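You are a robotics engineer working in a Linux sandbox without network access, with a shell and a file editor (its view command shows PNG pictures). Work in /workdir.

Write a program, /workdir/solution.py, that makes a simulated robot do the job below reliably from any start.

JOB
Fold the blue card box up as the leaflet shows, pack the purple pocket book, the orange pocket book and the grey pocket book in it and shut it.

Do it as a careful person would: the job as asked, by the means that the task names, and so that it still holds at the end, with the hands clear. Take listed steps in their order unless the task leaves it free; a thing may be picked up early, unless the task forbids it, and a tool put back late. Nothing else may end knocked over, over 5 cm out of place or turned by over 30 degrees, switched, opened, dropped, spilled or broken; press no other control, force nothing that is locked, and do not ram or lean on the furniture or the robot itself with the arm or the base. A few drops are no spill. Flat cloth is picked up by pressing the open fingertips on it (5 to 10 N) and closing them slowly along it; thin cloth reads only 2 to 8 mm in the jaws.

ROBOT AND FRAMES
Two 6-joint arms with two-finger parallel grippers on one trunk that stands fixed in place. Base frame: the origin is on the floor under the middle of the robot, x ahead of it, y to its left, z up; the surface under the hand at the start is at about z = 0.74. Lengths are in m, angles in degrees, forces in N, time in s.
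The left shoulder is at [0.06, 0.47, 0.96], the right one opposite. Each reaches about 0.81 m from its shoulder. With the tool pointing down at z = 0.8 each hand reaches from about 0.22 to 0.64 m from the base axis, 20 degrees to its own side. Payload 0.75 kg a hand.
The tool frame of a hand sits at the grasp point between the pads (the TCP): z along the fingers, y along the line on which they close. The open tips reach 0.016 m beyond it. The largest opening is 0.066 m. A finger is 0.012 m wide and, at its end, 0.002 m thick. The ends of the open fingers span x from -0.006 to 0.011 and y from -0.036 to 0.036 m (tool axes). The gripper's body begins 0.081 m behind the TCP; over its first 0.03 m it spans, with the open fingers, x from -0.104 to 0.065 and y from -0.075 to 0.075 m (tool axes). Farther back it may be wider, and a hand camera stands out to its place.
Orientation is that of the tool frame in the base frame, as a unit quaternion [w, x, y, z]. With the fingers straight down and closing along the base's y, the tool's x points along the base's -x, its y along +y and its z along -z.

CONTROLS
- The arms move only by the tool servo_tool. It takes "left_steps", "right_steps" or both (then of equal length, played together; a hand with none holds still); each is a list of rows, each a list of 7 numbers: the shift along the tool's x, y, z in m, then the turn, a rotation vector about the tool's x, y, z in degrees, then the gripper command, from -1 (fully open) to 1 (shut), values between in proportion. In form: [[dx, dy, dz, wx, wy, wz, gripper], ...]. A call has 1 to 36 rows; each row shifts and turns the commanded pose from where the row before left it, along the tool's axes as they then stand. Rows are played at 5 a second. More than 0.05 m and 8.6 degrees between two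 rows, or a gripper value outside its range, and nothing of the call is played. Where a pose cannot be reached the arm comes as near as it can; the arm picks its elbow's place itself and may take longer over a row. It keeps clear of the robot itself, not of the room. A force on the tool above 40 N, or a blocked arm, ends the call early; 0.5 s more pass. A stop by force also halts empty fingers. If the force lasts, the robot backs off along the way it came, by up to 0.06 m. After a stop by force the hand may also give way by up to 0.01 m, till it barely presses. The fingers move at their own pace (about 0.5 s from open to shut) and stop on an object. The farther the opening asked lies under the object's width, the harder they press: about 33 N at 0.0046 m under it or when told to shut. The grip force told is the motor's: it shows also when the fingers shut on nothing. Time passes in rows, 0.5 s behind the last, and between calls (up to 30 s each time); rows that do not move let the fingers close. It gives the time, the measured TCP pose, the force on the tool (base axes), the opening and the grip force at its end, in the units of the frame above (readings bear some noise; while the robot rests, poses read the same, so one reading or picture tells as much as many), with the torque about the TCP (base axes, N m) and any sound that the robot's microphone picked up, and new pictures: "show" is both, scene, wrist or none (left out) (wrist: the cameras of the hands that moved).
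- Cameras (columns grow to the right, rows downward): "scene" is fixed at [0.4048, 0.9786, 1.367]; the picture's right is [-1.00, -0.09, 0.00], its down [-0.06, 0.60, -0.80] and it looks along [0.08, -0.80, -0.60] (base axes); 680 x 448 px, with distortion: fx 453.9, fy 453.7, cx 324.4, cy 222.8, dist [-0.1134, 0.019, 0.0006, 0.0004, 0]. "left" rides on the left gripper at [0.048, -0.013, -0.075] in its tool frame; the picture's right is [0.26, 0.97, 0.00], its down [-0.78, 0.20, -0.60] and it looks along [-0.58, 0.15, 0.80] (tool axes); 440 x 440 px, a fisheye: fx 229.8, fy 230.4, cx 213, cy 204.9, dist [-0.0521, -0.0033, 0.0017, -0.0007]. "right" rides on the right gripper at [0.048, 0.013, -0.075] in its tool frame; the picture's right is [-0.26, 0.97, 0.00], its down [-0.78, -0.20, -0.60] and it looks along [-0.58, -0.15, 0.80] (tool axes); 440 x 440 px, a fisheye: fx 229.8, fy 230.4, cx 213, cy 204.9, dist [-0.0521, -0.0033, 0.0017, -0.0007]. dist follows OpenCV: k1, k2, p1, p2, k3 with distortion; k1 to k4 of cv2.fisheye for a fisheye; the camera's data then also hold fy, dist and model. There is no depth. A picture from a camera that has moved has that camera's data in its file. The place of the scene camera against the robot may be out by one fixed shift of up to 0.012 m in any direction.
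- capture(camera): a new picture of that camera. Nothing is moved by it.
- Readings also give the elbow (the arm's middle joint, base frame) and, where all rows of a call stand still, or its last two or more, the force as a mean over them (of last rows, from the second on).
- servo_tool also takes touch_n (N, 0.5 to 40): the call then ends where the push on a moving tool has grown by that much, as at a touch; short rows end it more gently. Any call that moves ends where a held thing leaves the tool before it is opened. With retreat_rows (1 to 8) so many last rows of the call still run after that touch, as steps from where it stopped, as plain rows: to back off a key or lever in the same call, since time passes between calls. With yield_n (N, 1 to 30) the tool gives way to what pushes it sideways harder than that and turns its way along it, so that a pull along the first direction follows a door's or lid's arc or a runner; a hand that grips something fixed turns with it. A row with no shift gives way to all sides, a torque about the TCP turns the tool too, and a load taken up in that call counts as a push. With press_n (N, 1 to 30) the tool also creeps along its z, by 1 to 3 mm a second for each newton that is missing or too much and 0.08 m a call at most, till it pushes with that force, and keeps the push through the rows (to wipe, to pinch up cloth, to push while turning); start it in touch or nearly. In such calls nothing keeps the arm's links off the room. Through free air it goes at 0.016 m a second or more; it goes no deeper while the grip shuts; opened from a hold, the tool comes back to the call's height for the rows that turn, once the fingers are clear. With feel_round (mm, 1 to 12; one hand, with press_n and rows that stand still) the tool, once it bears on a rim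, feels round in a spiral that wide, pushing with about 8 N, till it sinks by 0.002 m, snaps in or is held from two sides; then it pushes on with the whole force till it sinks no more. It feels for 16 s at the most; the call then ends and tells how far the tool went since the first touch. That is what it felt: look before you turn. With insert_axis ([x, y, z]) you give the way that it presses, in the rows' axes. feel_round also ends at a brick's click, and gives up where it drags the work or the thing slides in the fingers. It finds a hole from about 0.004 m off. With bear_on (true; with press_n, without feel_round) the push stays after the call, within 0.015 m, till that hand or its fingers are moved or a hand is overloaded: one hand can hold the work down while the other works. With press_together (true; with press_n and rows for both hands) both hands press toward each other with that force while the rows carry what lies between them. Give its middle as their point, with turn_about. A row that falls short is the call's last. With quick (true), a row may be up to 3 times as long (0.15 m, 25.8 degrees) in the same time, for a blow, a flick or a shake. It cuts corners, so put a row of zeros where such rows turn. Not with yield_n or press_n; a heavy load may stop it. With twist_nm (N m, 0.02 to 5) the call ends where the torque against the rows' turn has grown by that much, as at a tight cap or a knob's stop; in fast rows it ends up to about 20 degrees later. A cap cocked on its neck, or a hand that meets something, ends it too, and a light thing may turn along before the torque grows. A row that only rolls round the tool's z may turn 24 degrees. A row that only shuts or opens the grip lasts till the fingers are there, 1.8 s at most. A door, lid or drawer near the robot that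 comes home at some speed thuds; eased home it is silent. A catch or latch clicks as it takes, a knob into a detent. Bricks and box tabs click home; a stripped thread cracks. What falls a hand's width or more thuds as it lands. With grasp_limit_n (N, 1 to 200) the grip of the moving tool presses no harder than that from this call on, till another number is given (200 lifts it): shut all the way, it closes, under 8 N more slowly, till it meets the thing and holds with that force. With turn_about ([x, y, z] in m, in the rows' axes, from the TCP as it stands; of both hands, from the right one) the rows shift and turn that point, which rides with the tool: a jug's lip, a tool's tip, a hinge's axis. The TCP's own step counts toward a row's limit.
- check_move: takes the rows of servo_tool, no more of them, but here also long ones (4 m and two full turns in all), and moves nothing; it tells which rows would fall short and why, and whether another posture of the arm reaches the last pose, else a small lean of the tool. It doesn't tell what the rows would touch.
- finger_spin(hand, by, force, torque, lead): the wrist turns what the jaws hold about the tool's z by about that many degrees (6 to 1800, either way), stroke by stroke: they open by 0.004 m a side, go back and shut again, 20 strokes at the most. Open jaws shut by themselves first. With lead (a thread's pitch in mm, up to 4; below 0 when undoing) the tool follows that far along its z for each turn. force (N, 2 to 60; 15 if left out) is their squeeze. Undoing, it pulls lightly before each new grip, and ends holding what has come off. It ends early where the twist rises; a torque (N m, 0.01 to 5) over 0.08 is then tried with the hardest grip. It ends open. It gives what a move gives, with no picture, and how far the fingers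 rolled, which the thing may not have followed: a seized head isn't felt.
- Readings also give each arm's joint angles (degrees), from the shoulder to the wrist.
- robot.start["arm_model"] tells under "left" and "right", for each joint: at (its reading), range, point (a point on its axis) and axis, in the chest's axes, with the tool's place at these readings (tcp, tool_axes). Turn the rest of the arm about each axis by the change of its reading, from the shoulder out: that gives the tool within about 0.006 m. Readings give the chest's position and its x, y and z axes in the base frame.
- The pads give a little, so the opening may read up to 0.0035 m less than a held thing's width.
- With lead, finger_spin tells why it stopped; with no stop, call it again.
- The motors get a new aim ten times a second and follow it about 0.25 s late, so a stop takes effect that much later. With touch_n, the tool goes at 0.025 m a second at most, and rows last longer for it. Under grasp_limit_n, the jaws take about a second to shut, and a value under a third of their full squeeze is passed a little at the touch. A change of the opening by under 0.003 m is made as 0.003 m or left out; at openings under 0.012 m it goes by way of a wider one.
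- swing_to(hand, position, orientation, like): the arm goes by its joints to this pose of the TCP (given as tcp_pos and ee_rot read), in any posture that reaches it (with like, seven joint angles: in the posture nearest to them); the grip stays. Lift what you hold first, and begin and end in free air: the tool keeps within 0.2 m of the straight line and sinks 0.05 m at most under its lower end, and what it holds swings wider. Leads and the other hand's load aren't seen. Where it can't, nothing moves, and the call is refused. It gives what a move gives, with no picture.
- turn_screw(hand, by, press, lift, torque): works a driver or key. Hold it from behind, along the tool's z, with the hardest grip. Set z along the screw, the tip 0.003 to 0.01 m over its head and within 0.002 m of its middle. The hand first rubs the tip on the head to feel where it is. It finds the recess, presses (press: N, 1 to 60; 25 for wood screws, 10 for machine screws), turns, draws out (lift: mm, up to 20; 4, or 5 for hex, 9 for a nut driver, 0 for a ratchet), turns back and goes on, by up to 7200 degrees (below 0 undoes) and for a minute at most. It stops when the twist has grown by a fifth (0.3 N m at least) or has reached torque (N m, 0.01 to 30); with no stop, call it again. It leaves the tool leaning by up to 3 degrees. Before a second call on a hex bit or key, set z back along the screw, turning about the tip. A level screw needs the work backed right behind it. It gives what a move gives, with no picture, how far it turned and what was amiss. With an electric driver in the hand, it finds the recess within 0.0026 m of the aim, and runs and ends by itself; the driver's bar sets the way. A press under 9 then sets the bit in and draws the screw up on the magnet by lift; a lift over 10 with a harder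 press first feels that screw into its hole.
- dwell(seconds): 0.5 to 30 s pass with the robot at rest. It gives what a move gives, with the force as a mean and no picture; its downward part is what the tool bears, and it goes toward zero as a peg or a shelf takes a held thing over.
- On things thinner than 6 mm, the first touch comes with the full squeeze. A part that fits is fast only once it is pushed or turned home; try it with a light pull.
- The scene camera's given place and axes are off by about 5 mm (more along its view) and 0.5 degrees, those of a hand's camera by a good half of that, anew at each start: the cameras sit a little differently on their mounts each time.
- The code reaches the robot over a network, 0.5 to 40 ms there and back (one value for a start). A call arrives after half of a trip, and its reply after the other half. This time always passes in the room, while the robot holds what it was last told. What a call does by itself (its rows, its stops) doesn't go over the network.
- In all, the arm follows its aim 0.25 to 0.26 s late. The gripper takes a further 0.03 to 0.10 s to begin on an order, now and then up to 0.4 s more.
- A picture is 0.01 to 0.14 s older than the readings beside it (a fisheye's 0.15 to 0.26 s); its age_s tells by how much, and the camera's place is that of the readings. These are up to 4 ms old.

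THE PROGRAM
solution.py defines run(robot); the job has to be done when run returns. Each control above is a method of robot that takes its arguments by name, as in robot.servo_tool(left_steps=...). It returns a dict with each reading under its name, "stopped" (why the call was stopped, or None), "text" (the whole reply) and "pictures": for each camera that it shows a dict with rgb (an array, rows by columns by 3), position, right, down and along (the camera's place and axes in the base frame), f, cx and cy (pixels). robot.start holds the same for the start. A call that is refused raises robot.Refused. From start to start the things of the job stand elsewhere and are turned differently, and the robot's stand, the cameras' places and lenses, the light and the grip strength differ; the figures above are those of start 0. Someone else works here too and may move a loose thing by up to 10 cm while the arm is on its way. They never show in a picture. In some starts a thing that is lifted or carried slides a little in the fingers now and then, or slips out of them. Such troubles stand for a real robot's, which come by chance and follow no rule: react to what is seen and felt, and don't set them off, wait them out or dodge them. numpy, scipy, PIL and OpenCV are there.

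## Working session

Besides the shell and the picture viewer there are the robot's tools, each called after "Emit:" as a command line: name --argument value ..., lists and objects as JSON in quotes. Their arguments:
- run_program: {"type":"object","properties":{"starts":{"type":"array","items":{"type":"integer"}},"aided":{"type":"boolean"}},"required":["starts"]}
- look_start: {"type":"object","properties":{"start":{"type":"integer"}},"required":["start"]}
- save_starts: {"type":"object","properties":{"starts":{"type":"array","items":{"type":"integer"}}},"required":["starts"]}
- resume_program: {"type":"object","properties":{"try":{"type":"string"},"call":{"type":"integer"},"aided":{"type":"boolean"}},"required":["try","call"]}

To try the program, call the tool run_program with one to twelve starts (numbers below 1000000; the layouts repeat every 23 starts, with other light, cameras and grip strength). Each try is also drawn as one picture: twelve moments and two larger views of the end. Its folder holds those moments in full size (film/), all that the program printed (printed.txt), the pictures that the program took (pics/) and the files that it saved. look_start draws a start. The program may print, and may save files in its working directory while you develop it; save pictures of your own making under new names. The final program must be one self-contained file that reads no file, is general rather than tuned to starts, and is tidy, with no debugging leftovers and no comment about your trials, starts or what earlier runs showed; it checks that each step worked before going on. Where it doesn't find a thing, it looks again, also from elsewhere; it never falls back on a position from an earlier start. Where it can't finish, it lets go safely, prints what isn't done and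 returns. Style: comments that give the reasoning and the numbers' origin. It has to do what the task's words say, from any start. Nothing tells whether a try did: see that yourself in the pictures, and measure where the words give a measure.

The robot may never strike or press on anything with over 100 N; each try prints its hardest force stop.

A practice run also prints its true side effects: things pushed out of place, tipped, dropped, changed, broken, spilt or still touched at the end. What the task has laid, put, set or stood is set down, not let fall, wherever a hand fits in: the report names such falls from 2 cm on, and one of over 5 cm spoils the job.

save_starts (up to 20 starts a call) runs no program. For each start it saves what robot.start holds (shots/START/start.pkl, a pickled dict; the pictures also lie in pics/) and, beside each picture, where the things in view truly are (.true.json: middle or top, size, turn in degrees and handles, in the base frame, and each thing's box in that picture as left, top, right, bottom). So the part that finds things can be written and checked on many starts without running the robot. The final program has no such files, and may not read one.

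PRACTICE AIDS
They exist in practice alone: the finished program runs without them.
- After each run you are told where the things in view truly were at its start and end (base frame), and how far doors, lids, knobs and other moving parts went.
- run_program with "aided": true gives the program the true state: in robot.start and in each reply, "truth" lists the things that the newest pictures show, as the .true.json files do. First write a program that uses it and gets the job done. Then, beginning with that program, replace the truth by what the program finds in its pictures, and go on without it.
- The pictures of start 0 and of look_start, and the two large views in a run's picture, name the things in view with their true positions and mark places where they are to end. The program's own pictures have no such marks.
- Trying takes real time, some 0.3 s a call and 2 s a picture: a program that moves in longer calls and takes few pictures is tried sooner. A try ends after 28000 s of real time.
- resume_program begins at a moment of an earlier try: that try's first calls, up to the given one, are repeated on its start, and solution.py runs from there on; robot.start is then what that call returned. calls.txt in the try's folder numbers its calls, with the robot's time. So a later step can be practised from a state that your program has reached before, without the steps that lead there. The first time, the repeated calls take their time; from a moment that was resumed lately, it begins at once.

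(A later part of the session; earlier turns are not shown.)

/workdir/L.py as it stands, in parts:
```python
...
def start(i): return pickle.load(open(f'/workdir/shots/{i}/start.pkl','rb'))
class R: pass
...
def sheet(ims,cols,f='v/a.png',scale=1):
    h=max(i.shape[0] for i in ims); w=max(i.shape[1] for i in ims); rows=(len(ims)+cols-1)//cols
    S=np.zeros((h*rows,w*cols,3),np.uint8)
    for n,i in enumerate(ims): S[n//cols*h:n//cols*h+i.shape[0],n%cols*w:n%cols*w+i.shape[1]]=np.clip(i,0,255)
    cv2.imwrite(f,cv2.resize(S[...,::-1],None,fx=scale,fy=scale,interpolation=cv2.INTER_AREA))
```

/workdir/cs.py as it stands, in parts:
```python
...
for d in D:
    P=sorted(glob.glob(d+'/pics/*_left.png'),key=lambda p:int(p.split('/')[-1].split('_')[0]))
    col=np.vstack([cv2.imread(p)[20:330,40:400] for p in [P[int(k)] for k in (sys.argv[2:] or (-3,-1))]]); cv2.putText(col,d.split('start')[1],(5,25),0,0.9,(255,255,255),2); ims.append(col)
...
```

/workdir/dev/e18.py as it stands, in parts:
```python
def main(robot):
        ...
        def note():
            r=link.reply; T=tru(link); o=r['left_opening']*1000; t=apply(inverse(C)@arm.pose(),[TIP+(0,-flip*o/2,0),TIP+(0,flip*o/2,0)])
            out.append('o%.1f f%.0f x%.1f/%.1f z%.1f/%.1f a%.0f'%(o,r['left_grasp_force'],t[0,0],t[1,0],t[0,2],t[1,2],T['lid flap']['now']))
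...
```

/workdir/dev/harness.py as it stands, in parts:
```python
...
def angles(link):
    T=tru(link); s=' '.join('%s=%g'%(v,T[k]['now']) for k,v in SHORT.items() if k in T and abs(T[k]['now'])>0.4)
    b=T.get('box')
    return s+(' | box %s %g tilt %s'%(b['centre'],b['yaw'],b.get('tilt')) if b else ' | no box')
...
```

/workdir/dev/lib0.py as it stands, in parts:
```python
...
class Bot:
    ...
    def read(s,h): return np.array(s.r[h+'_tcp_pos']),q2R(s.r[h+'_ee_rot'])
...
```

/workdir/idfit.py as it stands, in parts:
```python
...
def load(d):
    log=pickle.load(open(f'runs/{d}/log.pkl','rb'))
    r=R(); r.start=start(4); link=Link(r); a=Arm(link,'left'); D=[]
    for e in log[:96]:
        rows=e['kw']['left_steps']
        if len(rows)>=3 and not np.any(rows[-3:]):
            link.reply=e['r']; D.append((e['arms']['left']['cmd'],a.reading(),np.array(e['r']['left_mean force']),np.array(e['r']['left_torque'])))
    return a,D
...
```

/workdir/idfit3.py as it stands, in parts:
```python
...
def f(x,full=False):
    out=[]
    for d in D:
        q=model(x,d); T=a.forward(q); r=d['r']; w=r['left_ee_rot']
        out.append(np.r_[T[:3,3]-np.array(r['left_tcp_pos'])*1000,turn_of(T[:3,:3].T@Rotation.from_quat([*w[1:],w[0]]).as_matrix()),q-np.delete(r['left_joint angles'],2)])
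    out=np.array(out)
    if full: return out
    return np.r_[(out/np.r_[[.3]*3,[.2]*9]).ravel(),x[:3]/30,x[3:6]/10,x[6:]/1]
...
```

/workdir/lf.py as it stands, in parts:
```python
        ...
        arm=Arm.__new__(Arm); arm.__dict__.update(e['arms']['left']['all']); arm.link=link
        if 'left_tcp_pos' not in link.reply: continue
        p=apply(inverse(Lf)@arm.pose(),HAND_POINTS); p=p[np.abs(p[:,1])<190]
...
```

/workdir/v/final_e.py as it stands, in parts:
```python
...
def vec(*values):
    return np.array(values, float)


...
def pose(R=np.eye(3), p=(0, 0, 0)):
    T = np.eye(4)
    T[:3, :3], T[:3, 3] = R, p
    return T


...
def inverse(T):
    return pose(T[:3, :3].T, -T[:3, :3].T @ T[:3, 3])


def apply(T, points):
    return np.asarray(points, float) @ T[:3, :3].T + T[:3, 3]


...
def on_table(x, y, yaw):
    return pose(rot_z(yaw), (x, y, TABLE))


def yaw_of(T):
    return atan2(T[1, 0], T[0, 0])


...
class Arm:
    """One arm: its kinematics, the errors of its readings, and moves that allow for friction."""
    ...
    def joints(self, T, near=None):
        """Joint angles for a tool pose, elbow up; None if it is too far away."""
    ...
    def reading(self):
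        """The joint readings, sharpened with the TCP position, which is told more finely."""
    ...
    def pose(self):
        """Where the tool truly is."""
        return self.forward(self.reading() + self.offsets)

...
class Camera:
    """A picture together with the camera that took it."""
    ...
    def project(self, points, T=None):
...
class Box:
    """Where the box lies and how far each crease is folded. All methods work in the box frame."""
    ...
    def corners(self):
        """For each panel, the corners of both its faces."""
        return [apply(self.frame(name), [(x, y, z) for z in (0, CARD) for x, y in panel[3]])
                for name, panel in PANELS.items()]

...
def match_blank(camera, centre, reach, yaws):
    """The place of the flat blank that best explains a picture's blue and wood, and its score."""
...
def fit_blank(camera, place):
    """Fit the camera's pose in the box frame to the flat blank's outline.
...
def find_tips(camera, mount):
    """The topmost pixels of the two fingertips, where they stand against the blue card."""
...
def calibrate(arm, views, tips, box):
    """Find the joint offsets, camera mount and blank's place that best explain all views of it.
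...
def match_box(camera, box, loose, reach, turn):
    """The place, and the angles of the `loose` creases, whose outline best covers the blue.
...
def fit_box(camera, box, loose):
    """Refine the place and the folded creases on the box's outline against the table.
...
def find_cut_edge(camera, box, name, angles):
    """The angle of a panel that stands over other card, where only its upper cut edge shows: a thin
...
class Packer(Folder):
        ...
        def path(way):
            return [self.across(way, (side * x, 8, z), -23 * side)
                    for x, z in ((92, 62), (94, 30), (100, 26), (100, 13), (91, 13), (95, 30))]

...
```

```bash
cd /workdir && cat > ps.py <<'E'
import cv2,numpy as np,sys,glob,os
d='runs/'+sys.argv[1]; lo,hi=int(sys.argv[2]),int(sys.argv[3]); out=sys.argv[4] if len(sys.argv)>4 else 'v/a.png'
ims=[]
for f in sorted(glob.glob(d+'/pics/*.png'),key=lambda f:int(os.path.basename(f).split('_')[0])):
    n=int(os.path.basename(f).split('_')[0])
    if lo<=n<=hi:
        im=cv2.resize(cv2.imread(f),(440,440)); cv2.putText(im,str(n),(5,425),0,0.8,(255,255,255),2); ims.append(im)
while len(ims)%4: ims.append(np.zeros_like(ims[0]))
cv2.imwrite(out,np.vstack([np.hstack(ims[i:i+4]) for i in range(0,len(ims),4)]))
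E
ls runs/108_start153/pics/*.png | xargs -n1 basename | tr '\n' ' ' | sed 's/_left.png//g'; echo; ls runs/108_start154/pics/*.png | xargs -n1 basename | sort -n| tr '\n' ' ' | sed 's/_left.png//g'; python3 ps.py 108_start153 390 999; tail -75 runs/108_start153/calls.txt | awk '{printf "%s:%s ",$1,$2}'; cat src/20_arm.py
```

```text
000 000_right.png 000_scene.png 003_scene.png 005 007 010 013 015 018 021 023 029_right.png 031_right.png 034_right.png 036_right.png 039_right.png 041_right.png 044_right.png 047_right.png 050_right.png 055_right.png 059_right.png 062_right.png 068 071 075 078 083_right.png 087_right.png 093 121 147 167 189 215 240 256 275 292 311 314 334 337 349 370 373 391 394 407 421 430 441 449 
000 000_right.png 000_scene.png 004_scene.png 006 008 011 014 016 019 022 024 030_right.png 032_right.png 035_right.png 037_right.png 040_right.png 042_right.png 045_right.png 048_right.png 051_right.png 056_right.png 060_right.png 063_right.png 069 072 076 079 083 087 093_right.png 122 141 161 165 189 213 235 256 276 279 295 298 313 316 335 338 353 380 400 402 421 444 461 476 494 511 528 545 558 642 659 677 692 709 728 745 765 785 801 817 836 855 868 887 908 940 1020 1079 1094 1110 1126 1141 1158 1175 1190 1206 1226 1238 1255 1274 1291 1309 1324 1339 1355 1368 1384 341:609.3 342:611.3 343:612.2 344:613.4 345:614.5 346:615.2 347:616.0 348:617.8 349:618.5 350:619.2 351:623.4 352:624.7 353:625.4 354:626.8 355:628.1 356:631.2 357:632.8 358:634.1 359:635.1 360:636.6 361:637.4 362:638.1 363:645.6 364:646.5 365:647.9 366:648.6 367:649.3 368:650.1 369:650.8 370:651.5 371:652.7 372:653.6 373:654.5 374:655.9 375:656.6 376:657.4 377:659.0 378:660.1 379:661.3 380:662.2 381:663.1 382:664.5 383:665.2 384:666.0 385:667.6 386:668.9 387:669.6 388:670.4 389:671.1 390:672.5 391:673.4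 392:674.3 393:675.7 394:676.4 395:677.2 396:678.8 397:680.1 398:681.2 399:682.2 400:683.1 401:684.5 402:685.2 403:686.0 404:687.6 405:688.9 406:689.6 407:690.4 408:691.1 409:691.9 410:692.6 411:693.7 412:694.7 413:695.6 414:697.3 415:703.7 # ------------------------------------------------------------------------------------------ arms

# Link lengths and joint ranges as robot.start["arm_model"] gives them. The upper arm is cranked.
UPPER_ARM, CRANK, FOREARM, HAND = 305.85, 11.227, 300.0, 199.7
JOINT_MIN = vec(-175, -104, 2, -175, -105, -175)
JOINT_MAX = vec(175, 70, 178, 175, 126, 175)
STRETCHED = 604.2    # from shoulder to wrist with the elbow bent by 20 degrees
UPRIGHT_REACH = 600.0    # how far from the shoulder an upright hand then gets, just over the table
WIDE, NARROW = 66.0, 12.5    # the largest opening, and the least to which the jaws go directly
# The middle of a fingertip's end in the tool frame, and the corner of it that the camera sees,
# which lies 1.8 mm outside the gripping face.
TIP = vec(2.3, 0, 16.5)
TIP_CORNER = vec(7.4, 1.8, 17.0)
# Friction makes each joint rest some way behind its command, at the shoulder the more so under load.
# The joints also sag under the arm's weight and give way to a push at the fingertips. These figures
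# (degrees, and degrees per N m) are the measured differences between commands and readings.
PLAY = vec(0.12, 0.05, 0.38, 0.2, 0.26, 0.2)
PLAY_PER_LOAD = vec(0, 0.09, 0, 0, 0, 0)
SAG_PER_LOAD = vec(0, 0.1, 0.1, 0.3, 0.3, 0)
GIVE = vec(0.5, 0.22, 0.25, 0.6, 0.6, 0)

DOWN = axes(-Z, Y)


def tool_at(point, R, local=TIP):
    """The tool pose with orientation R that puts a point of the tool at a given place."""
    return pose(R, np.asarray(point, float) - R @ local)


def finger(side, opening, margin=0):
    """Points round a finger, in the tool frame. It grows wider and thicker towards the hand."""
    return np.array([(TIP[0] + x * (7 + 22 * u + margin), side * (opening / 2 + y), TIP[2] + margin - 97 * u)
                     for u in np.linspace(0, 1, 5) for x in (-1, 1) for y in (-margin, 3 + 39 * u + margin)])


def filled(grid):
    return grid.reshape(len(grid), -1).T


# The gripper's body with its camera, the rail on which the fingers run, and the wrist, from the
# robot's description: first their corners, then points all through them.
BODY = np.array([(x, y, z) for x in (-104, 65) for y in (-30, 30) for z in (-70, -111)]
                + [(x, y, -95) for x in (-12, 12) for y in (-77, 77)]
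                + [(x, y, -230) for x in (-40, 40) for y in (-40, 40)])
HAND_POINTS = np.vstack([finger(-1, WIDE), finger(1, WIDE), BODY])
HAND_SOLID = np.vstack([finger(-1, 0), finger(1, 0),
                        filled(np.mgrid[-104:66:13, -24:25:12, -111:-69:13.6]),
                        filled(np.mgrid[-12:13:12, -77:78:11, -111:-94:16]),
                        filled(np.mgrid[-40:41:20, -40:41:20, -270:-110:20])])
# The robot's own stand reaches this far forward and this high.
STAND_FRONT, STAND_TOP = 180.0, 845.0


def hands_apart(A, B):
    """The room between two hands."""
    return cdist(apply(A, HAND_SOLID), apply(B, HAND_SOLID)).min()


class Arm:
    """One arm: its kinematics, the errors of its readings, and moves that allow for friction."""

    def __init__(self, link, name):
        self.link, self.name = link, name
        self.sign = 1 if name == "right" else -1
        self.shoulder = vec(60, -470 * self.sign, 960)
        self.offsets = np.zeros(6)      # true joint angles minus their readings
        self.bias = np.zeros((2, 6))    # lag not yet in the model, moving down and moving up
        self.opening = link.reply[name + "_opening"] * 1000
        self.take_stock()
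        picture = link.robot.start["pictures"][name]
        self.given_mount = inverse(self.forward(self.reading())) @ Camera(picture).pose
        self.mount = self.given_mount

    def take_stock(self):
        """Reckon the robot's command, on which all rows build. At the start and after a stop, it is
        the pose from which the arm has just settled."""
        self.aim = self.reading()                  # the joint readings that the last row was to bring
        self.heading = vec(0, 0.4, 0.4, 0, 0, 0)   # the way each joint last moved
        self.checks = 0                            # how often this reckoning has been checked since
        self.command = self.aim - self.lag(self.aim)
        self.sent = self.forward(self.command)

    def chain(self, q):
        """The tool's pose, the elbow, the wrist and the six joint axes."""
        turret = rot_z(self.sign * q[0])
        elbow = self.shoulder + UPPER_ARM * (turret @ rot_y(q[1] + CRANK))[:, 2]
        forearm = turret @ rot_y(q[1] + q[2])
        wrist = elbow + FOREARM * forearm[:, 2]
        rolled = forearm @ rot_z(self.sign * q[3])
        R = rolled @ rot_y(q[4]) @ rot_z(self.sign * q[5])
        joint_axes = np.array([self.sign * Z, turret[:, 1], turret[:, 1],
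                               self.sign * forearm[:, 2], rolled[:, 1], self.sign * R[:, 2]])
        return pose(R, wrist + HAND * R[:, 2]), elbow, wrist, joint_axes

    def forward(self, q):
        return self.chain(q)[0]

    def joints(self, T, near=None):
        """Joint angles for a tool pose, elbow up; None if it is too far away."""
        w = T[:3, 3] - HAND * T[:3, 2] - self.shoulder
        d = np.linalg.norm(w)
        if not 20 < d < UPPER_ARM + FOREARM - 0.1:
            return None
        yaw, slope = atan2(w[1], w[0]), atan2(np.hypot(w[0], w[1]), w[2])
        upper = slope - acos((UPPER_ARM**2 + d * d - FOREARM**2) / (2 * UPPER_ARM * d))
        fore = slope + acos((FOREARM**2 + d * d - UPPER_ARM**2) / (2 * FOREARM * d))
        M = (rot_z(yaw) @ rot_y(fore)).T @ T[:3, :3]
        pitch = acos(M[2, 2])
        roll, spin = self.sign * atan2(M[1, 2], M[0, 2]), self.sign * atan2(M[2, 1], -M[2, 0])
        first = [self.sign * yaw, upper - CRANK, fore - upper + CRANK]
        options = [vec(*first, roll, pitch, spin), vec(*first, roll + 180, -pitch, spin + 180)]
        if near is None:
            return options[0]
        return min((near + wrap(q - near) for q in options), key=lambda q: np.abs(q - near).sum())

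    def radius(self, point):
        """How far a point is from the shoulder, seen from above."""
        return np.hypot(*(point[:2] - self.shoulder[:2]))

    def ease(self, poses):
        """The room, in degrees or mm, that is left at the tightest pose of a path; below 0 it fails."""
        room, q = np.inf, None
        for T in poses:
            q = self.joints(T, q)
            if q is None:
                return -100.0
            hand = apply(T, HAND_POINTS)
            stand = np.maximum(hand[:, 0] - STAND_FRONT, hand[:, 2] - STAND_TOP).min()
            # The joints' ranges apply to their readings. The elbow and the wrist also keep away from
            # their stretched, singular postures.
            read = q - self.offsets
            room = min(room, stand, *(read - JOINT_MIN), *(JOINT_MAX - read), q[2] - 20, q[4] - 12)
            if room < 0:
                break
        return room

    def reading(self):
        """The joint readings, sharpened with the TCP position, which is told more finely."""
        reply = self.link.reply
        q = np.delete(np.array(reply[self.name + "_joint angles"], float), 2)
        T, elbow, wrist, joint_axes = self.chain(q)
        pivots = np.array([self.shoulder, self.shoulder, elbow, wrist, wrist, wrist])
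        J = np.radians(np.cross(joint_axes, T[:3, 3] - pivots)).T
        miss = np.array(reply[self.name + "_tcp_pos"]) * 1000 - T[:3, 3]
        return q + np.linalg.solve(J.T @ J + 4 * np.eye(6), J.T @ miss)

    def pose(self):
        """Where the tool truly is."""
        return self.forward(self.reading() + self.offsets)

    def gap(self):
        return self.link.reply[self.name + "_opening"] * 1000

    def holds_book(self):
        """Only a book keeps jaws that were told to shut this far apart."""
        return self.opening == 0 and self.gap() > 45

    def holds_card(self):
        """Between the soft pads, one layer of the 3 mm card reads about 2 mm."""
        return 1 < self.gap() < 4

    def lag(self, q, push=(0, 0, 0)):
        """Reading minus command for joints that have come to rest while the fingertips push with a force."""
        T, elbow, wrist, joint_axes = self.chain(q)
        pivots = np.array([self.shoulder, self.shoulder, elbow, wrist, wrist, wrist])
        contact = (joint_axes * np.cross(apply(T, TIP) - pivots, -vec(*push) / 1000)).sum(1)
        load = np.zeros(6)
        # Upper arm, forearm and hand: rough masses in kg, their centres, the joints that bear them.
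        for mass, centre, n in ((0.8, 0.3 * self.shoulder + 0.7 * elbow, 2),
                                (0.75, 0.45 * elbow + 0.55 * wrist, 3),
                                (0.9, wrist + T[:3, :3] @ vec(-20, 0, 80), 6)):
            load[:n] += (joint_axes * np.cross(centre - pivots, -0.00981 * mass * Z)).sum(1)[:n]
        bias = self.bias[0] * (1 - self.heading) / 2 + self.bias[1] * (1 + self.heading) / 2
        friction = self.heading * (PLAY + PLAY_PER_LOAD * np.abs(load + contact))
        return SAG_PER_LOAD * load + GIVE * contact - friction + bias

    def commands(self, stops, speed, turn_speed, push):
        """Joint and grip commands that take the true tool through (pose, opening) stops.

        Speeds are per row."""
        here, steps = self.forward(self.aim + self.offsets), []
        for goal, opening in stops:
            self.opening = self.opening if opening is None else opening
            distance, angle = apart(here, goal)
            count = int(max(1, np.ceil(distance / speed - 0.01), np.ceil(angle / turn_speed - 0.01)))
            for n in range(1, count + 1):
                q = self.joints(self.drawn_in(blend(here, goal, n / count)), self.aim + self.offsets)
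                if q is None:
                    raise Failed("a pose is out of the %s arm's reach" % self.name)
                change = q - self.offsets - self.aim
                # A joint that has next to nothing to do stays put, held by its friction.
                moves = np.abs(change) > 0.05
                self.heading = np.where(moves, np.sign(change), self.heading)
                self.aim = self.aim + change * moves
                steps.append((self.aim - self.lag(self.aim, push), self.grip()))
            here = goal
        return steps

    def grip(self):
        return float(np.clip(1 - 2 * self.opening / WIDE, -1, 1))

    def rows_to(self, command, grip):
        """The robot rounds each row to 0.1 mm and 0.01 degrees; unless that is tracked, the command drifts."""
        self.command, goal, rows = command, self.forward(command), []
        distance, angle = apart(self.sent, goal)
        # A row may go 50 mm and 8.6 degrees at most.
        for parts in np.arange(max(1, np.ceil(distance / 49), np.ceil(angle / 8.5)), 0, -1):
            step = inverse(self.sent) @ blend(self.sent, goal, 1 / parts)
            shift, turn = step[:3, 3].round(1), turn_of(step[:3, :3]).round(2)
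            self.sent = self.sent @ pose(rot(turn), shift)
            rows.append([float(v) for v in (*shift / 1000, *turn, grip)])
        return rows

    def follow(self, stops, speed=30.0, turn_speed=6.0, rest=0, push=(0, 0, 0), **options):
        """Play a path through (pose, opening) stops while the fingertips push with a force."""
        holding, steps = self.holds_book(), self.commands(stops, speed, turn_speed, push)
        steps += steps[-1:] * rest
        while steps:
            rows, done = [], []
            for count, step in enumerate(steps):
                # A call takes 36 rows, and a step may need up to three.
                if len(rows) > 33:
                    break
                rows += self.rows_to(*step)
                done += [count + 1] * (len(rows) - len(done))
            reply = self.link.call("servo_tool", **{self.name + "_steps": rows}, **options)
            stopped = reply["stopped"]
            if not stopped and "out of reach" in reply["text"]:
                self.take_stock()
                raise Stopped("the %s arm fell short of a pose" % self.name)
            if stopped:
                planned = self.aim, self.heading
                self.take_stock()
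                if "left the tool" not in stopped or holding:
                    raise Stopped("the %s arm was %s" % (self.name, stopped))
                # Card that slides off a finger also ends a call, which does no harm: the path goes on from that row.
                self.aim, self.heading = planned
                row = re.search(r"row (\d+)", stopped)
                done = done[:int(row.group(1))] if row else done
            steps = steps[done[-1]:]

    def learn_lag(self):
        """After moves through free air, the mean error belongs to the reckoned command and the rest to the lag."""
        q = self.reading()
        self.checks += 1
        self.command = self.command + (q - self.command - self.lag(q)) / self.checks
        self.sent = self.forward(self.command)
        left = np.clip(q - self.command - self.lag(q), -0.5, 0.5)
        for j, way in enumerate(self.heading):
            if way:
                self.bias[int(way > 0), j] += 0.6 * left[j]
                self.bias[int(way < 0), j] += 0.15 * left[j]
        self.aim = q

    def move(self, goal, opening=None, within=None, **options):
        """Go straight to a pose; with `within`, correct until the fingertips are that near."""
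        # The last stretch is slow, or the joints overshoot and stick anywhere within their play.
        here = self.forward(self.aim + self.offsets)
        distance, angle = apart(here, goal)
        share = 1 / max(distance / 3, angle / 0.7, 1)
        ease = [(blend(here, goal, 1 - n * share), opening) for n in (4, 1) if n * share < 1]
        self.follow(ease + [(goal, opening)], **options)
        self.learn_lag()
        for _ in range(4 if within else 0):
            if np.linalg.norm(apply(self.pose(), TIP) - apply(goal, TIP)) < within:
                break
            self.follow([(goal, None)])
            self.learn_lag()

    def here(self):
        """The pose that the last move was to bring."""
        return self.forward(self.aim + self.offsets)

    def drawn_in(self, T):
        """A pose that is too far out, shifted towards the shoulder until the arm reaches it."""
        wrist = T[:3, 3] - HAND * T[:3, 2] - self.shoulder
        excess = np.hypot(*wrist[:2]) - np.sqrt(STRETCHED ** 2 - wrist[2] ** 2)
        return pose(p=-max(0, excess) * unit(wrist * (1, 1, 0))) @ T

    def raised(self, T, height):
        """A pose lifted until its fingertips are this far over the table."""
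        return self.drawn_in(up(max(0, TABLE + height - apply(T, TIP)[2])) @ T)

    def rise(self, height, opening=None):
        if opening or apply(self.here(), TIP)[2] < TABLE + height - 1:
            self.follow([(self.raised(self.here(), min(h, height)), opening) for h in np.arange(60, height + 60, 60)])

    def travel(self, goal, opening=None):
        """Swing to a pose joint by joint, the fingertips never below the lower end of the way."""
        here = self.here()
        start, end = self.aim + self.offsets, self.joints(goal)
        if end is None:
            raise Failed("a pose is out of the %s arm's reach" % self.name)
        floor = min(apply(here, TIP)[2], apply(goal, TIP)[2]) - TABLE
        stops = [here]
        for u in np.linspace(0, 1, 141):
            T = self.raised(self.forward(start + (end - start) * u), floor)
            distance, angle = apart(stops[-1], T)
            if distance > 35 or angle > 5.5:
                stops.append(T)
        self.follow([(T, opening) for T in stops[1:] + [goal]], speed=48, turn_speed=8.4)

    def view_pose(self, target, distance, across):
        """The most upright pose that puts a point in the picture's clear part, beyond the fingers.

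        The jaws lie along `across`; None if there is no such pose."""
        tangent = unit(np.cross(target - self.shoulder, Z))
        for lean in range(0, 51, 10):
            options = [tool_at(target, rot(tangent * lean) @ axes(-Z, way * np.asarray(across)), vec(8, 0, distance))
                       for way in (1, -1)]
            options = [T for T in options if self.ease([T]) > 5]
            if options:
                return min(options, key=lambda T: np.abs(self.joints(T) - self.aim).max())
        return None

    def go(self, goal, height, opening=None):
        """Rise to a height over the table, unless the goal is near, and swing to above the goal."""
        here = self.here()
        if apart(here, goal)[1] > 12 or np.linalg.norm((apply(here, TIP) - apply(goal, TIP))[:2]) > 12:
            self.rise(height)
            self.travel(self.raised(goal, height), opening)

    def park(self):
        """High in front of its own shoulder the arm is out of the other's way."""
        self.go(tool_at((280, self.shoulder[1], TABLE + 280), DOWN), 200)

    def look(self):
        """A picture from the hand's camera, placed where the calibration puts it."""
        # The picture is up to 0.26 s old, so the arm first comes fully to rest.
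        reply = self.link.call("servo_tool", show="wrist", **{self.name + "_steps": [[0.0] * 6 + [self.grip()]]})
        camera = Camera(reply["pictures"][self.name])
        camera.joints = self.reading()
        camera.opening = reply[self.name + "_opening"] * 1000
        camera.pose = self.pose() @ self.mount
        # In strong light the fingers look brown, so they are blacked out.
        camera.rgb = camera.raw.copy()
        for side in (-1, 1):
            pixels = camera.project(finger(side, camera.opening, 3), self.mount)
            cv2.fillConvexPoly(camera.rgb, cv2.convexHull(pixels.astype(np.int32)), (0, 0, 0))
        return camera


class Link:
    """The robot's calls, keeping the latest readings and counting the clicks that are heard."""

    def __init__(self, robot):
        self.robot, self.reply, self.clicks = robot, robot.start, 0

    def call(self, control, **arguments):
        reply = getattr(self.robot, control)(**arguments)
        self.reply = {**self.reply, **reply}
        self.clicks += sum(sounds.count("click") for sounds in re.findall("heard:.*", reply["text"]))
        return reply
```

View /workdir/v/a.png

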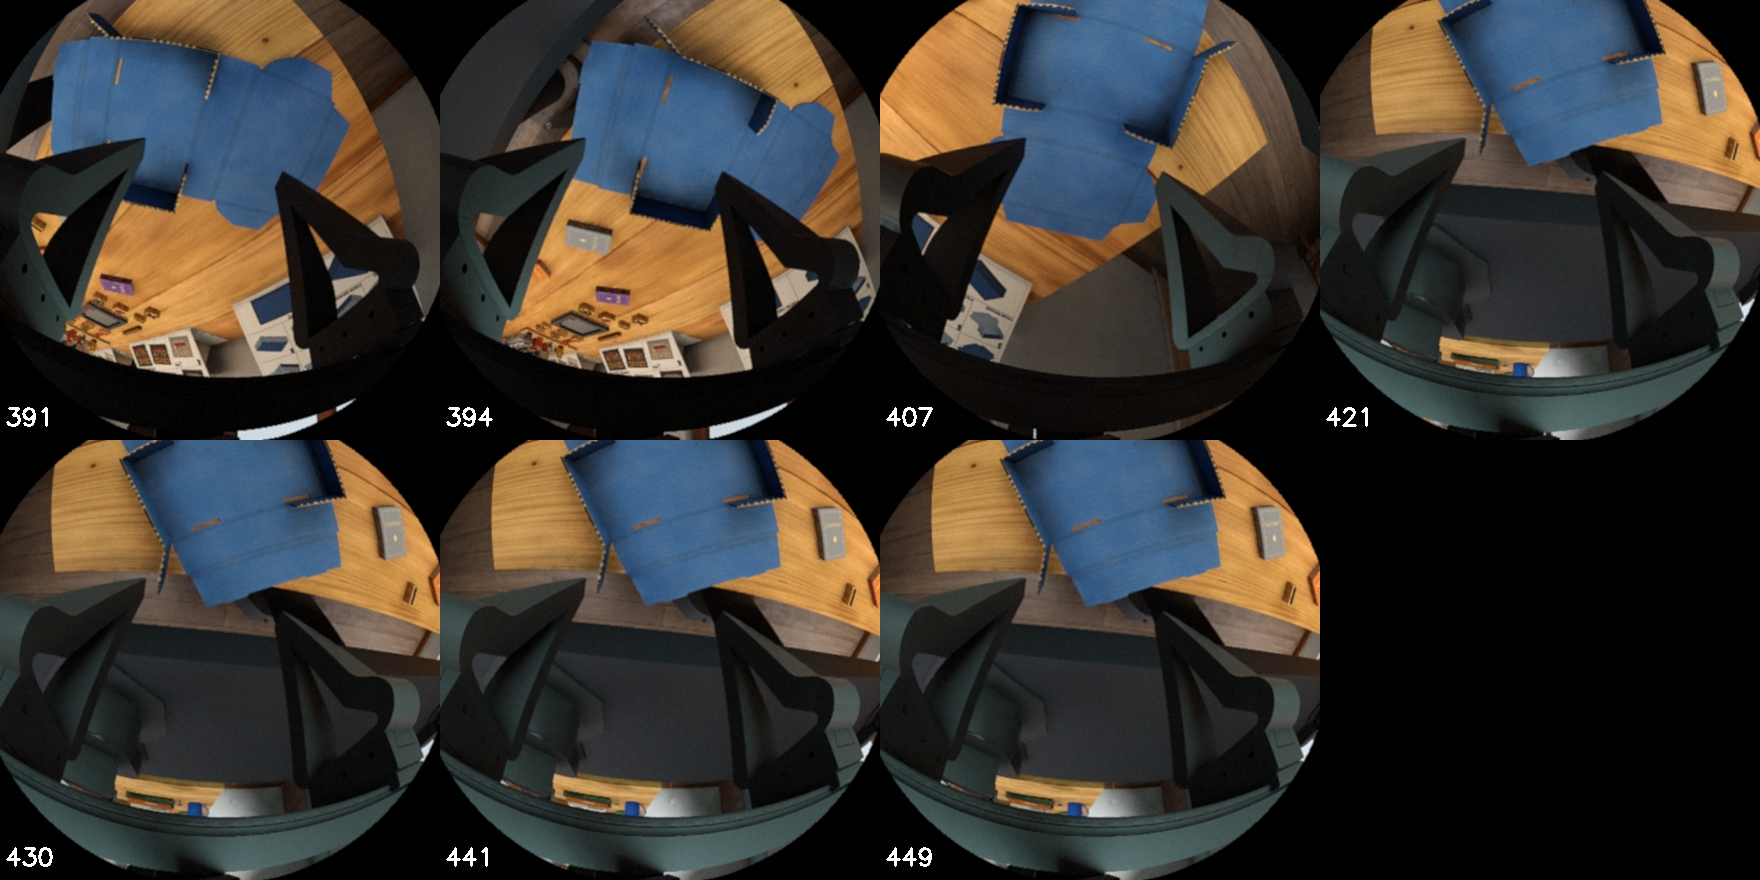

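```bash
cd /workdir && cat L.py; cat src/30_cam.py src/35_box.py; grep -n "def card_edge" -A32 src/40_blank.py; grep -n "def calibrate" -A6 src/40_blank.py; cat dev/hooks.py
```

```text
import glob
exec(''.join(open(f).read() for f in sorted(glob.glob('/workdir/src/*.py')))+open('/workdir/dev/harness.py').read())
import json
def last(): return sorted(glob.glob('/workdir/runs/*'))[-1]
def truth0(i):
    T={}
    for c in ['scene','left','right']:
        for t in json.load(open(f'/workdir/shots/{i}/pics/000_{c}.true.json'))['things']: T[t['name'].replace('blue card box','').strip() or 'box']=t
    return T
def start(i): return pickle.load(open(f'/workdir/shots/{i}/start.pkl','rb'))
class R: pass
def cams(d,lo=0):
    "all hand pictures of a run, placed as the program had them"
    i=int(d.split('start')[-1]); LOG=pickle.load(open(d+'/log.pkl','rb')); out=[]
    link=R(); link.reply={}
    for e in LOG:
        link.reply={**link.reply,**e['r']}
        for name in ('left','right'):
            if name in e['r'].get('pictures',{}) and e['n']>lo and e['control']=='servo_tool':
                arm=Arm.__new__(Arm); arm.__dict__.update(e['arms'][name]['all']); arm.link=link
                link.call=lambda *a,**k:e['r']; c=arm.look(); c.n=e['n']; c.name=name; c.truth=tru(link); out.append(c)
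    return out
def sheet(ims,cols,f='v/a.png',scale=1):
    h=max(i.shape[0] for i in ims); w=max(i.shape[1] for i in ims); rows=(len(ims)+cols-1)//cols
    S=np.zeros((h*rows,w*cols,3),np.uint8)
    for n,i in enumerate(ims): S[n//cols*h:n//cols*h+i.shape[0],n%cols*w:n%cols*w+i.shape[1]]=np.clip(i,0,255)
    cv2.imwrite(f,cv2.resize(S[...,::-1],None,fx=scale,fy=scale,interpolation=cv2.INTER_AREA))
# --------------------------------------------------------------------------------------- cameras

class Camera:
    """A picture together with the camera that took it."""

    def __init__(self, picture):
        self.rgb = self.raw = np.asarray(picture["rgb"], np.float32)
        u, _, v = np.linalg.svd(np.column_stack([picture[k] for k in ("right", "down", "along")]))
        self.pose = pose(u @ v, np.array(picture["position"]) * 1000)
        self.focal = vec(picture["f"], picture.get("fy", picture["f"]))
        self.centre = vec(picture["cx"], picture["cy"])
        self.dist = np.r_[picture.get("dist", []), np.zeros(5)]
        self.fisheye = picture.get("model") == "fisheye"
        # The table fills much of any picture, so its colour tells the light and the camera's cast.
        wood = self.rgb[(blueness(self.rgb) < -0.18) & (self.rgb.sum(-1) > 200)]
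        self.wood = np.median(wood, 0) if len(wood) > 200 else vec(220, 155, 80)

    def placed(self, T):
        other = copy.copy(self)
        other.pose = T
        return other

    def project(self, points, T=None):
        T = self.pose if T is None else T
        x, y, z = np.moveaxis((np.asarray(points, float) - T[:3, 3]) @ T[:3, :3], -1, 0)
        k = self.dist
        if self.fisheye:
            r = np.hypot(x, y) + 1e-9
            t = np.minimum(np.arctan2(r, z), 1.5)
            t2 = t * t
            s = t * (1 + t2 * (k[0] + t2 * (k[1] + t2 * (k[2] + t2 * k[3])))) / r
            u, v = x * s, y * s
        else:
            x, y = x / np.maximum(z, 1.0), y / np.maximum(z, 1.0)
            r2 = np.minimum(x * x + y * y, 2.0)
            s = 1 + r2 * (k[0] + r2 * (k[1] + r2 * k[4]))
            u = x * s + 2 * k[2] * x * y + k[3] * (r2 + 2 * x * x)
            v = y * s + k[2] * (r2 + 2 * y * y) + 2 * k[3] * x * y
        return np.stack([u, v], -1) * self.focal + self.centre

    @staticmethod
    def sample(image, pixels):
        return map_coordinates(image, [pixels[..., 1], pixels[..., 0]], order=1)

    def tint(self, rgb):
        """Redness, blueness and brightness relative to the table's colour.

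        Redness is the lack of green against any mix of wood and white, so glare leaves it alone."""
        r, g, b = np.moveaxis(rgb, -1, 0)
        total = r + g + b + 20
        redness = 8 * (b + (r - b) * (self.wood[1] - self.wood[2]) / (self.wood[0] - self.wood[2]) - g) / total
        brightness = np.log(total / (self.wood.sum() + 20))
        return np.stack([redness, 2 * (blueness(rgb) - blueness(self.wood)), brightness], -1)

    def plan_view(self, frame, low, high, step):
        """The picture laid on the xy plane of a frame; rows run along y, columns along x."""
        gx, gy = np.meshgrid(np.arange(low[0], high[0], step), np.arange(low[1], high[1], step))
        pixels = self.project(apply(frame, np.stack([gx, gy, 0 * gx], -1))).astype(np.float32)
        return cv2.remap(self.rgb, pixels[..., 0], pixels[..., 1], cv2.INTER_LINEAR)


def blueness(rgb):
    """About +0.3 on the card, -0.35 on the wood and 0 on grey and black, in any light."""
    return (rgb[..., 2] - rgb[..., 0]) / (rgb.sum(-1) + 20)


# ------------------------------------------------------------------------------- the box's model

def mirrored(half):
    return half + [(-x, y) for x, y in half[::-1]]


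# Each panel of the flat blank: the panel it hangs on, the way out from its crease, the crease's
# distance from the box's middle, and its outline. All were measured in hand camera pictures.
PANELS = {
    "base": (None, None, 0, mirrored([(106.5, -64), (106.5, 64)])),
    "front wall": ("base", -Y, 64, mirrored([(106.2, -112.1), (106.2, -64)])),
    "wall top": ("front wall", -Y, 112.1, mirrored([(104.2, -118.9), (106.2, -112.1)])),
    "inner wall": ("wall top", -Y, 118.9, mirrored([(101, -165.3), (104.2, -118.9)])),
    "back wall": ("base", Y, 64, mirrored([(106.2, 64), (106.2, 112.1)])),
    "lid": ("back wall", Y, 112.1, mirrored([(102.2, 112.1), (102.2, 230)])),
    "lid flap": ("lid", Y, 230, mirrored([(96.3, 230), (86.3, 269.1)])),
}
for hand, sign in (("left", -1), ("right", 1)):
    for part, parent, outward, crease, outline in (
            ("side", "base", sign * X, 106.5, [(106.5, -60.8), (154.8, -60.8), (154.8, 60.8), (106.5, 60.8)]),
            ("front ear", hand + " side", -Y, 60.8,
             [(109.8, -120.7), (143.5, -120.7), (153, -100), (153, -60.8), (109.8, -60.8)]),
            ("back ear", hand + " side", Y, 60.8,
             [(110, 60.8), (152.8, 60.8), (152.8, 95.3), (143.2, 116), (110, 116)]),
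            ("lid wing", "lid", sign * X, 102, [(102, 117.5), (115, 122.4), (126.7, 134.7), (137.2, 151.8),
                                                (142, 164.5), (142, 207.8), (102, 222.8)])):
        PANELS[hand + " " + part] = (parent, outward, crease, [(sign * x, y) for x, y in outline[::sign]])
SIDES = ("left side", "right side")
WALL_MIDDLE = -60.7    # y of the middle of the double front wall, once it is rolled


def depth(name):
    """From a panel's crease to its far edge."""
    _, outward, crease, outline = PANELS[name]
    return (np.array(outline) @ outward[:2]).max() - crease


class Box:
    """Where the box lies and how far each crease is folded. All methods work in the box frame."""

    def __init__(self, place, angles=None):
        self.place = place
        self.angles = {**dict.fromkeys(PANELS, 0.0), **(angles or {})}

    def folded(self, angles):
        """A copy with some creases at other angles."""
        return Box(self.place, {**self.angles, **angles})

    def frame(self, name):
        """Takes a panel's points from the flat blank to where they now are."""
        parent, outward, crease, _ = PANELS[name]
        if parent is None:
            return np.eye(4)
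        fold = rot(vec(outward[1], -outward[0], 0) * self.angles[name])
        return self.frame(parent) @ about(outward * crease + Z * CARD / 2, fold)

    def crease(self, name):
        """A frame on a crease: x out along the unfolded panel, z out of the card's inner face.

        On a wing it lies opposite the straight part of the wing's edge."""
        parent, outward, crease, _ = PANELS[name]
        R = np.column_stack([outward, np.cross(Z, outward), Z])
        return self.frame(parent) @ pose(R, outward * crease + Z * CARD / 2 + Y * 186 * name.endswith("wing"))

    def edge(self, name):
        """A point on a panel's far edge."""
        _, outward, crease, _ = PANELS[name]
        return apply(self.frame(name), outward * (crease + depth(name)) + Z * CARD / 2)

    def lid_angle(self):
        """0 with the lid flat on the table, 180 with the box shut."""
        return self.angles["back wall"] + self.angles["lid"]

    def corners(self):
        """For each panel, the corners of both its faces."""
        return [apply(self.frame(name), [(x, y, z) for z in (0, CARD) for x, y in panel[3]])
                for name, panel in PANELS.items()]

    def rim(self):
        """Points along all the panels' edges."""
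        return np.vstack([apply(self.frame(name), RIMS[name][0, ::4]) for name in PANELS] + self.corners())


58:def card_edge(camera, points, normals, radius):
59-    """Search the picture across some edge points for the steepest step from blue card to wood.
60-
61-    Returns their pixels, their normals in the picture, the step's offset and whether one is there."""
62-    pixels = camera.project(points)
63-    tangent = camera.project(points + np.cross(Z, normals)) - pixels
64-    normal = tangent[:, ::-1] * [1, -1] / (np.linalg.norm(tangent, axis=1)[:, None] + 1e-9)
65-    normal *= np.sign(((camera.project(points + normals) - pixels) * normal).sum(1))[:, None]
66-    s, index = np.arange(-radius - 2, radius + 2.01, 0.5), np.arange(len(points))
67-    line = pixels[:, None] + normal[:, None] * s[None, :, None]
68-    c = camera.sample(camera.rgb[..., 2] - camera.rgb[..., 0], line)
69-    b = camera.sample(camera.rgb.sum(-1) + 20, line) + 1e-3
70-    fall = c[:, 2:-6] - c[:, 6:-2]
71-    fits = (c[:, :-8] > 0.1 * b[:, :-8]) & (c[:, 8:] < -0.12 * b[:, 8:]) & (b[:, 8:] > 100)
72-    k = np.argmax(fall * fits * (1 - 0.3 * np.abs(s[4:-4]) / radius), 1)
73-    found = fits[index, k] & (k > 0) & (k < fall.shape[1] - 1) & (fall[index, k] > 20)
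74-    k = np.clip(k, 1, fall.shape[1] - 2)
75-    before, peak, after = fall[index, k - 1], fall[index, k], fall[index, k + 1]
76-    between = np.clip(0.5 * (before - after) / np.minimum(before - 2 * peak + after, -1e-6), -1, 1)
77-    return pixels, normal, s[4:-4][k] + 0.5 * between, found
78-
79-
80-def fit_blank(camera, place):
81-    """Fit the camera's pose in the box frame to the flat blank's outline.
82-
83-    Returns the pose, its information matrix and the number of edge points that agree with it."""
84-    T = inverse(place) @ camera.pose
85-    for radius in (20, 12, 6, 4, 3, 3):
86-        pixels, normal, offset, found = card_edge(camera.placed(T), BLANK_EDGE, BLANK_NORMAL, radius)
87-        J = np.column_stack([((camera.project(BLANK_EDGE, nudged(T, d)) - pixels) * normal).sum(1) / 0.01
88-                             for d in 0.01 * np.eye(6)])
89-        damping = np.diag([0.003] * 3 + [0.02] * 3) * radius
90-        x = np.zeros(6)
123:def calibrate(arm, views, tips, box):
124-    """Find the joint offsets, camera mount and blank's place that best explain all views of it.
125-
126-    Returns that place, and how far the worst of the views puts the blank from it."""
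127-    # However many edge points it has, no view is trusted to better than 0.2 mm and 0.05 degrees.
128-    whiten = [np.linalg.cholesky(np.linalg.inv(np.linalg.inv(info) + np.diag([0.04] * 3 + [0.0025] * 3))).T
129-              for _, _, info in views]
def _check_box(self,box,agreement,n):
    T=tru(self.link)
    if 'box' not in T: say('see %.2f %d'%(agreement,n),{SHORT[k]:round(v) for k,v in box.angles.items() if v}); return
    t=true_box(self.link,Box(np.eye(4),box.angles)); d=inverse(t.place)@box.place
    say('see %.2f %d'%(agreement,n),'err',np.round(d[:2,3],1),'%.1f'%yaw_of(d),' '.join('%s%+.0f'%(SHORT[k].lower(),box.angles[k]-t.angles[k]) for k in SHORT if abs(box.angles[k]-t.angles[k])>1.5),angles(self.link))
def _check_book(self,c,B,score):
    T=true_book(self.link,c)
    say(c,'%.2f'%score,B[:2,3].round(),*(() if T is None else ('err',(B-T)[:2,3].round(),round((yaw_of(B)-yaw_of(T)+90)%180-90))))
def _rep(self,tag,C=np.eye(4),arm=None): rep(arm or self.left,self.box.place@C,tag)
def _mark(self,name):
    d={k:v for k,v in self.__dict__.items() if k not in ('link','left','right','box','table')}
    checkpoint(name,self.link,d=d,box=dict(self.box.__dict__),table=dict(self.table.__dict__))
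def _state(self):
    return pickle.loads(pickle.dumps(dict(d={k:v for k,v in self.__dict__.items() if k not in ('link','left','right','box','table')},box=self.box and dict(self.box.__dict__))))
Bench.state=_state
Bench.check_box=_check_box; Bench.check_book=_check_book; Bench.rep=_rep; Bench.mark=_mark
def revive(robot,cls):
    link,ex=restore(robot); J=cls.__new__(cls); J.__dict__.update(ex['d']); J.link=link; J.left=link.arms['left']; J.right=link.arms['right']
    J.box=Box(**ex['box']); J.table=Table.__new__(Table); J.table.__dict__.update(ex['table'])
    if 0: J.table.firm=hull(np.vstack([J.table.firm[:,0]]+[apply(B,BOOK_CORNERS)[:,:2] for B in J.books.values()]))
    return J
```

```bash
cd /workdir && cat > off.py <<'E'
# offline replay of a clean run's left-hand pictures
exec(open('/workdir/L.py').read())
from PIL import Image
import os
def pic(d,n,c='left'):
    p=json.load(open(f'{d}/pics/{n:03d}_{c}.json')); p['rgb']=np.array(Image.open(f'{d}/pics/{n:03d}_{c}.png').convert('RGB')); return p
def numbers(d,c='left'): return sorted(int(os.path.basename(f).split('_')[0]) for f in glob.glob(f'{d}/pics/*_{c}.png'))
class Off:
    def __init__(s,d,place):
        i=int(d.split('start')[-1]); s.d=d; r=R(); r.start=start(i); link=R(); link.robot=r; link.reply=dict(r.start); link.arms={}
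        s.arm=arm=Arm(link,'left'); s.link=link; views,tips=[],[]
        for n in [n for n in numbers(d) if 0<n<numbers(d,'right')[1]]:
            c=s.look(n,50); _,rough=match_blank(c,place[:2,3],vec(110,110),yaw_of(place)+np.arange(-12,13,2)); seen,info,ag=fit_blank(c,rough)
            if ag>120: views.append((c,seen,info)); tips+=find_tips(c,arm.mount)
        s.place,mis=calibrate(arm,views,tips,place); print(len(views),len(tips),mis,arm.offsets,arm.mount[:3,3],s.place[:2,3],yaw_of(s.place))
    def look(s,n,o=65.9):
        p=pic(s.d,n); T=Camera(p).pose@inverse(s.arm.given_mount); q=s.arm.joints(T)
        s.link.reply.update({'left_joint angles':np.insert(q,2,0),'left_tcp_pos':T[:3,3]/1000,'left_opening':o/1000,'pictures':{'left':p}})
        s.link.call=lambda *a,**k:s.link.reply; return s.arm.look()
def overlay(c,box,n=''):
    im=np.ascontiguousarray(c.raw.astype(np.uint8))
    for k in box.corners(): cv2.polylines(im,[c.project(apply(box.place,k)).astype(np.int32)],True,(255,0,0),1)
    cv2.putText(im,str(n),(5,425),0,0.8,(255,255,255),2); return im
E
cat > o1.py <<'E'
exec(open('off.py').read())
O=Off('runs/108_start153',on_table(377,317,-68))
box=Box(on_table(389,312,-62),{'left side':92,'right side':92,'left front ear':-32,'left back ear':88,'right front ear':88,'right back ear':88}); ims=[]
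for n in (394,407,421,430,441,449):
    c=O.look(n); loose={'left side':np.arange(70,101,2),'left front ear':np.arange(-45,100,3)}
    b,a=match_box(c,box,loose,30,4); b2,k=fit_box(c,b,loose); box=b2
    print(n,round(a,2),k,box.place[:2,3],round(yaw_of(box.place),1),[(round(b.angles[k]),round(box.angles[k])) for k in loose],find_cut_edge(c,box,'left front ear',np.arange(10,120)),O.arm.reading().round())
    ims.append(overlay(c,box,n))
sheet(ims,3,scale=1.3)
E
```

```text
(no output)
```

Emit:
save_starts --starts '[153,154]'

```text
shots/153: start.pkl, pics/000_scene.true.json, pics/000_right.true.json, pics/000_left.true.json
shots/154: start.pkl, pics/000_scene.true.json, pics/000_right.true.json, pics/000_left.true.json
```

```bash
cd /workdir && python3 o1.py
```

```text
8 15 1.3081299300300895 [-0.   -0.01  0.04  0.36  0.    0.11] [ 48.86 -11.65 -79.64] [376.73 316.36] -68.34726137028528
394 0.99 175 [375.31 315.31] -60.7 [(92, 91), (-33, -35)] 87 [ 34. -12. 124.  -1.  67. -26.]
407 0.99 170 [388.63 311.52] -62.1 [(92, 92), (-36, -35)] None [ 21.   9. 100.  -0.  71.  50.]
421 0.99 106 [388.7  311.35] -61.8 [(92, 92), (-36, -36)] 98 [  32.  -11.  124.   -0.   67. -158.]
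430 0.99 106 [388.78 311.31] -61.8 [(92, 92), (-39, -36)] None [  32.  -10.  124.   -0.   67. -156.]
441 0.99 107 [388.83 311.14] -61.8 [(92, 92), (-39, -36)] 99 [  32.  -10.  124.   -0.   67. -156.]
449 0.99 105 [388.52 311.15] -61.9 [(92, 92), (-39, -36)] 99 [  32.  -11.  124.   -0.   67. -156.]
```

```bash
cd /workdir && cat dev/harness.py; sed -n '355,415p' runs/108_start153/calls.txt | head -5
```

```text
# ---- dev harness
import pickle, traceback, base64, zlib, time
np.set_printoptions(precision=2,suppress=True,linewidth=170)
BENCH=[];LOG=[];OUT=[];STATES={}
def say(*a): OUT.append('#%d '%Link.n+' '.join(str(x) for x in a))
Link.n=0
_call=Link.call
def _logged(self,control,**kw):
    r=_call(self,control,**kw); Link.n+=1
    for l in r['text'].split('\n'):
        if re.search('sound|click|thud|heard|microph',l): say('SOUND',l[:120])
    LOG.append(dict(bench=BENCH[0].state() if BENCH else None,n=Link.n,control=control,kw=kw,r=r,arms={k:dict(off=a.offsets,mount=a.mount,cmd=a.command,all=pickle.loads(pickle.dumps({k:v for k,v in a.__dict__.items() if k!='link'}))) for k,a in getattr(self,'arms',{}).items()}))
    return r
Link.call=_logged
_ai=Arm.__init__
def _arm_init(self,link,name):
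    _ai(self,link,name); link.__dict__.setdefault('arms',{})[name]=self
Arm.__init__=_arm_init
def tru(link):
    return {t['name'].replace('blue card box','').strip() or 'box':t for t in link.reply.get('truth',[])}
SHORT={'left side':'LS','right side':'RS','left front ear':'LFE','right front ear':'RFE','left back ear':'LBE','right back ear':'RBE','front wall':'FW','wall top':'WT','inner wall':'IW','back wall':'BW','lid':'LID','lid flap':'FL','left lid wing':'LW','right lid wing':'RW'}
def angles(link):
    T=tru(link); s=' '.join('%s=%g'%(v,T[k]['now']) for k,v in SHORT.items() if k in T and abs(T[k]['now'])>0.4)
    b=T.get('box')
    return s+(' | box %s %g tilt %s'%(b['centre'],b['yaw'],b.get('tilt')) if b else ' | no box')
def checkpoint(name,link,**extra):
    STATES[name]=dict(n=Link.n,arms={k:{a:b for a,b in v.__dict__.items() if a!='link'} for k,v in link.arms.items()},extra=extra)
    STATES[name]=pickle.loads(pickle.dumps(STATES[name])); say('checkpoint',name)
def restore(robot):
    S=pickle.loads(zlib.decompress(base64.b64decode(RESUME))); link=Link(robot); Link.n=S['n']; link.arms={}
    for k,d in S['arms'].items():
        a=Arm.__new__(Arm); a.push=np.zeros(3); a.__dict__.update(d); a.link=link; link.arms[k]=a; a.__dict__.setdefault('sent',a.forward(a.command)); a.__dict__.setdefault('checks',20)
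    return link,S['extra']
def run(robot):
    try: main(robot)
    except Exception: say(traceback.format_exc()); print('EXC')
    if BENCH and BENCH[0].table: pickle.dump(dict(BENCH[0].table.__dict__),open('table.pkl','wb'))
    pickle.dump(LOG,open('log.pkl','wb')); pickle.dump(STATES,open('states.pkl','wb')); open('out.txt','w').write('\n'.join(OUT)+'\n')
def rep(arm,box,tag,show='none'):
    g=float(np.clip(1-2*arm.opening/WIDE,-1,1))
    if show!='none': arm.link.call('servo_tool',show=show,**{arm.name+'_steps':[[0.]*6+[g]]})
    r=arm.link.reply; T=inverse(box)@arm.pose(); o=r[arm.name+'_opening']*1000
    f=lambda v:np.round(v,1)
    say(tag,'tips',f(apply(T,TIP+(0,-o/2,0))),f(apply(T,TIP+(0,o/2,0))),'open %.1f'%o,r[arm.name+'_grasp_force'],'F',np.round(box[:3,:3].T@r.get(arm.name+'_mean force') if 'mean force' in r['text'] else box[:3,:3].T@r[arm.name+'_contact_force']),angles(arm.link))
def tbox(link,box,ref):
    t=tru(link)['box']; return on_table(*(box[:2,3]+np.array(t['centre'][:2])*1000-ref),yaw_of(box))

FLAT={}
def true_box(link,box):
    """dev: the box state from the truth"""
    T=tru(link); P=[];Q=[]
    for k in PANELS:
        if k in T: box.angles[k]=T[k]['now']
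    box.place=np.eye(4)
    for k,t in T.items():
        if k in CENTRES: P.append(apply(box.frame(k if k!='box' else 'base'),CENTRES[k])[:2]); Q.append(np.array(t['centre'][:2])*1000)
    P=np.array(P);Q=np.array(Q);p=P-P.mean(0);q=Q-Q.mean(0)
    yaw=atan2((p[:,0]*q[:,1]-p[:,1]*q[:,0]).sum(),(p*q).sum())
    box.place=on_table(*(Q.mean(0)-rot_z(yaw)[:2,:2]@P.mean(0)),yaw)
    return box
CENTRES={'front wall': (0.3, -88.6, 1.5), 'wall top': (0.1, -115.8, 1.5), 'inner wall': (-0.2, -143.0, 1.5), 'back wall': (-0.0, 87.6, 1.5), 'lid': (0.1, 171.2, 1.5), 'lid flap': (-0.2, 249.3, 1.5), 'left side': (-130.4, -0.2, 1.5), 'left front ear': (-130.7, -90.1, 1.5), 'left back ear': (-130.4, 87.4, 1.5), 'left lid wing': (-119.7, 174.1, 1.5), 'box': (0.0, 0.0, 1.5)}
for _k,_v in list(CENTRES.items()):
    if _k.startswith('left'): CENTRES['right'+_k[4:]]=(-_v[0],_v[1],_v[2])
def true_book(link,c):
    t=tru(link).get(c+' pocket book'); return None if t is None else pose(rot_z(t['yaw']),np.array(t['centre'])*1000-Z*8)
355 628.1 s servo_tool
356 631.2 s servo_tool
357 632.8 s servo_tool
358 634.1 s servo_tool
359 635.1 s servo_tool
```

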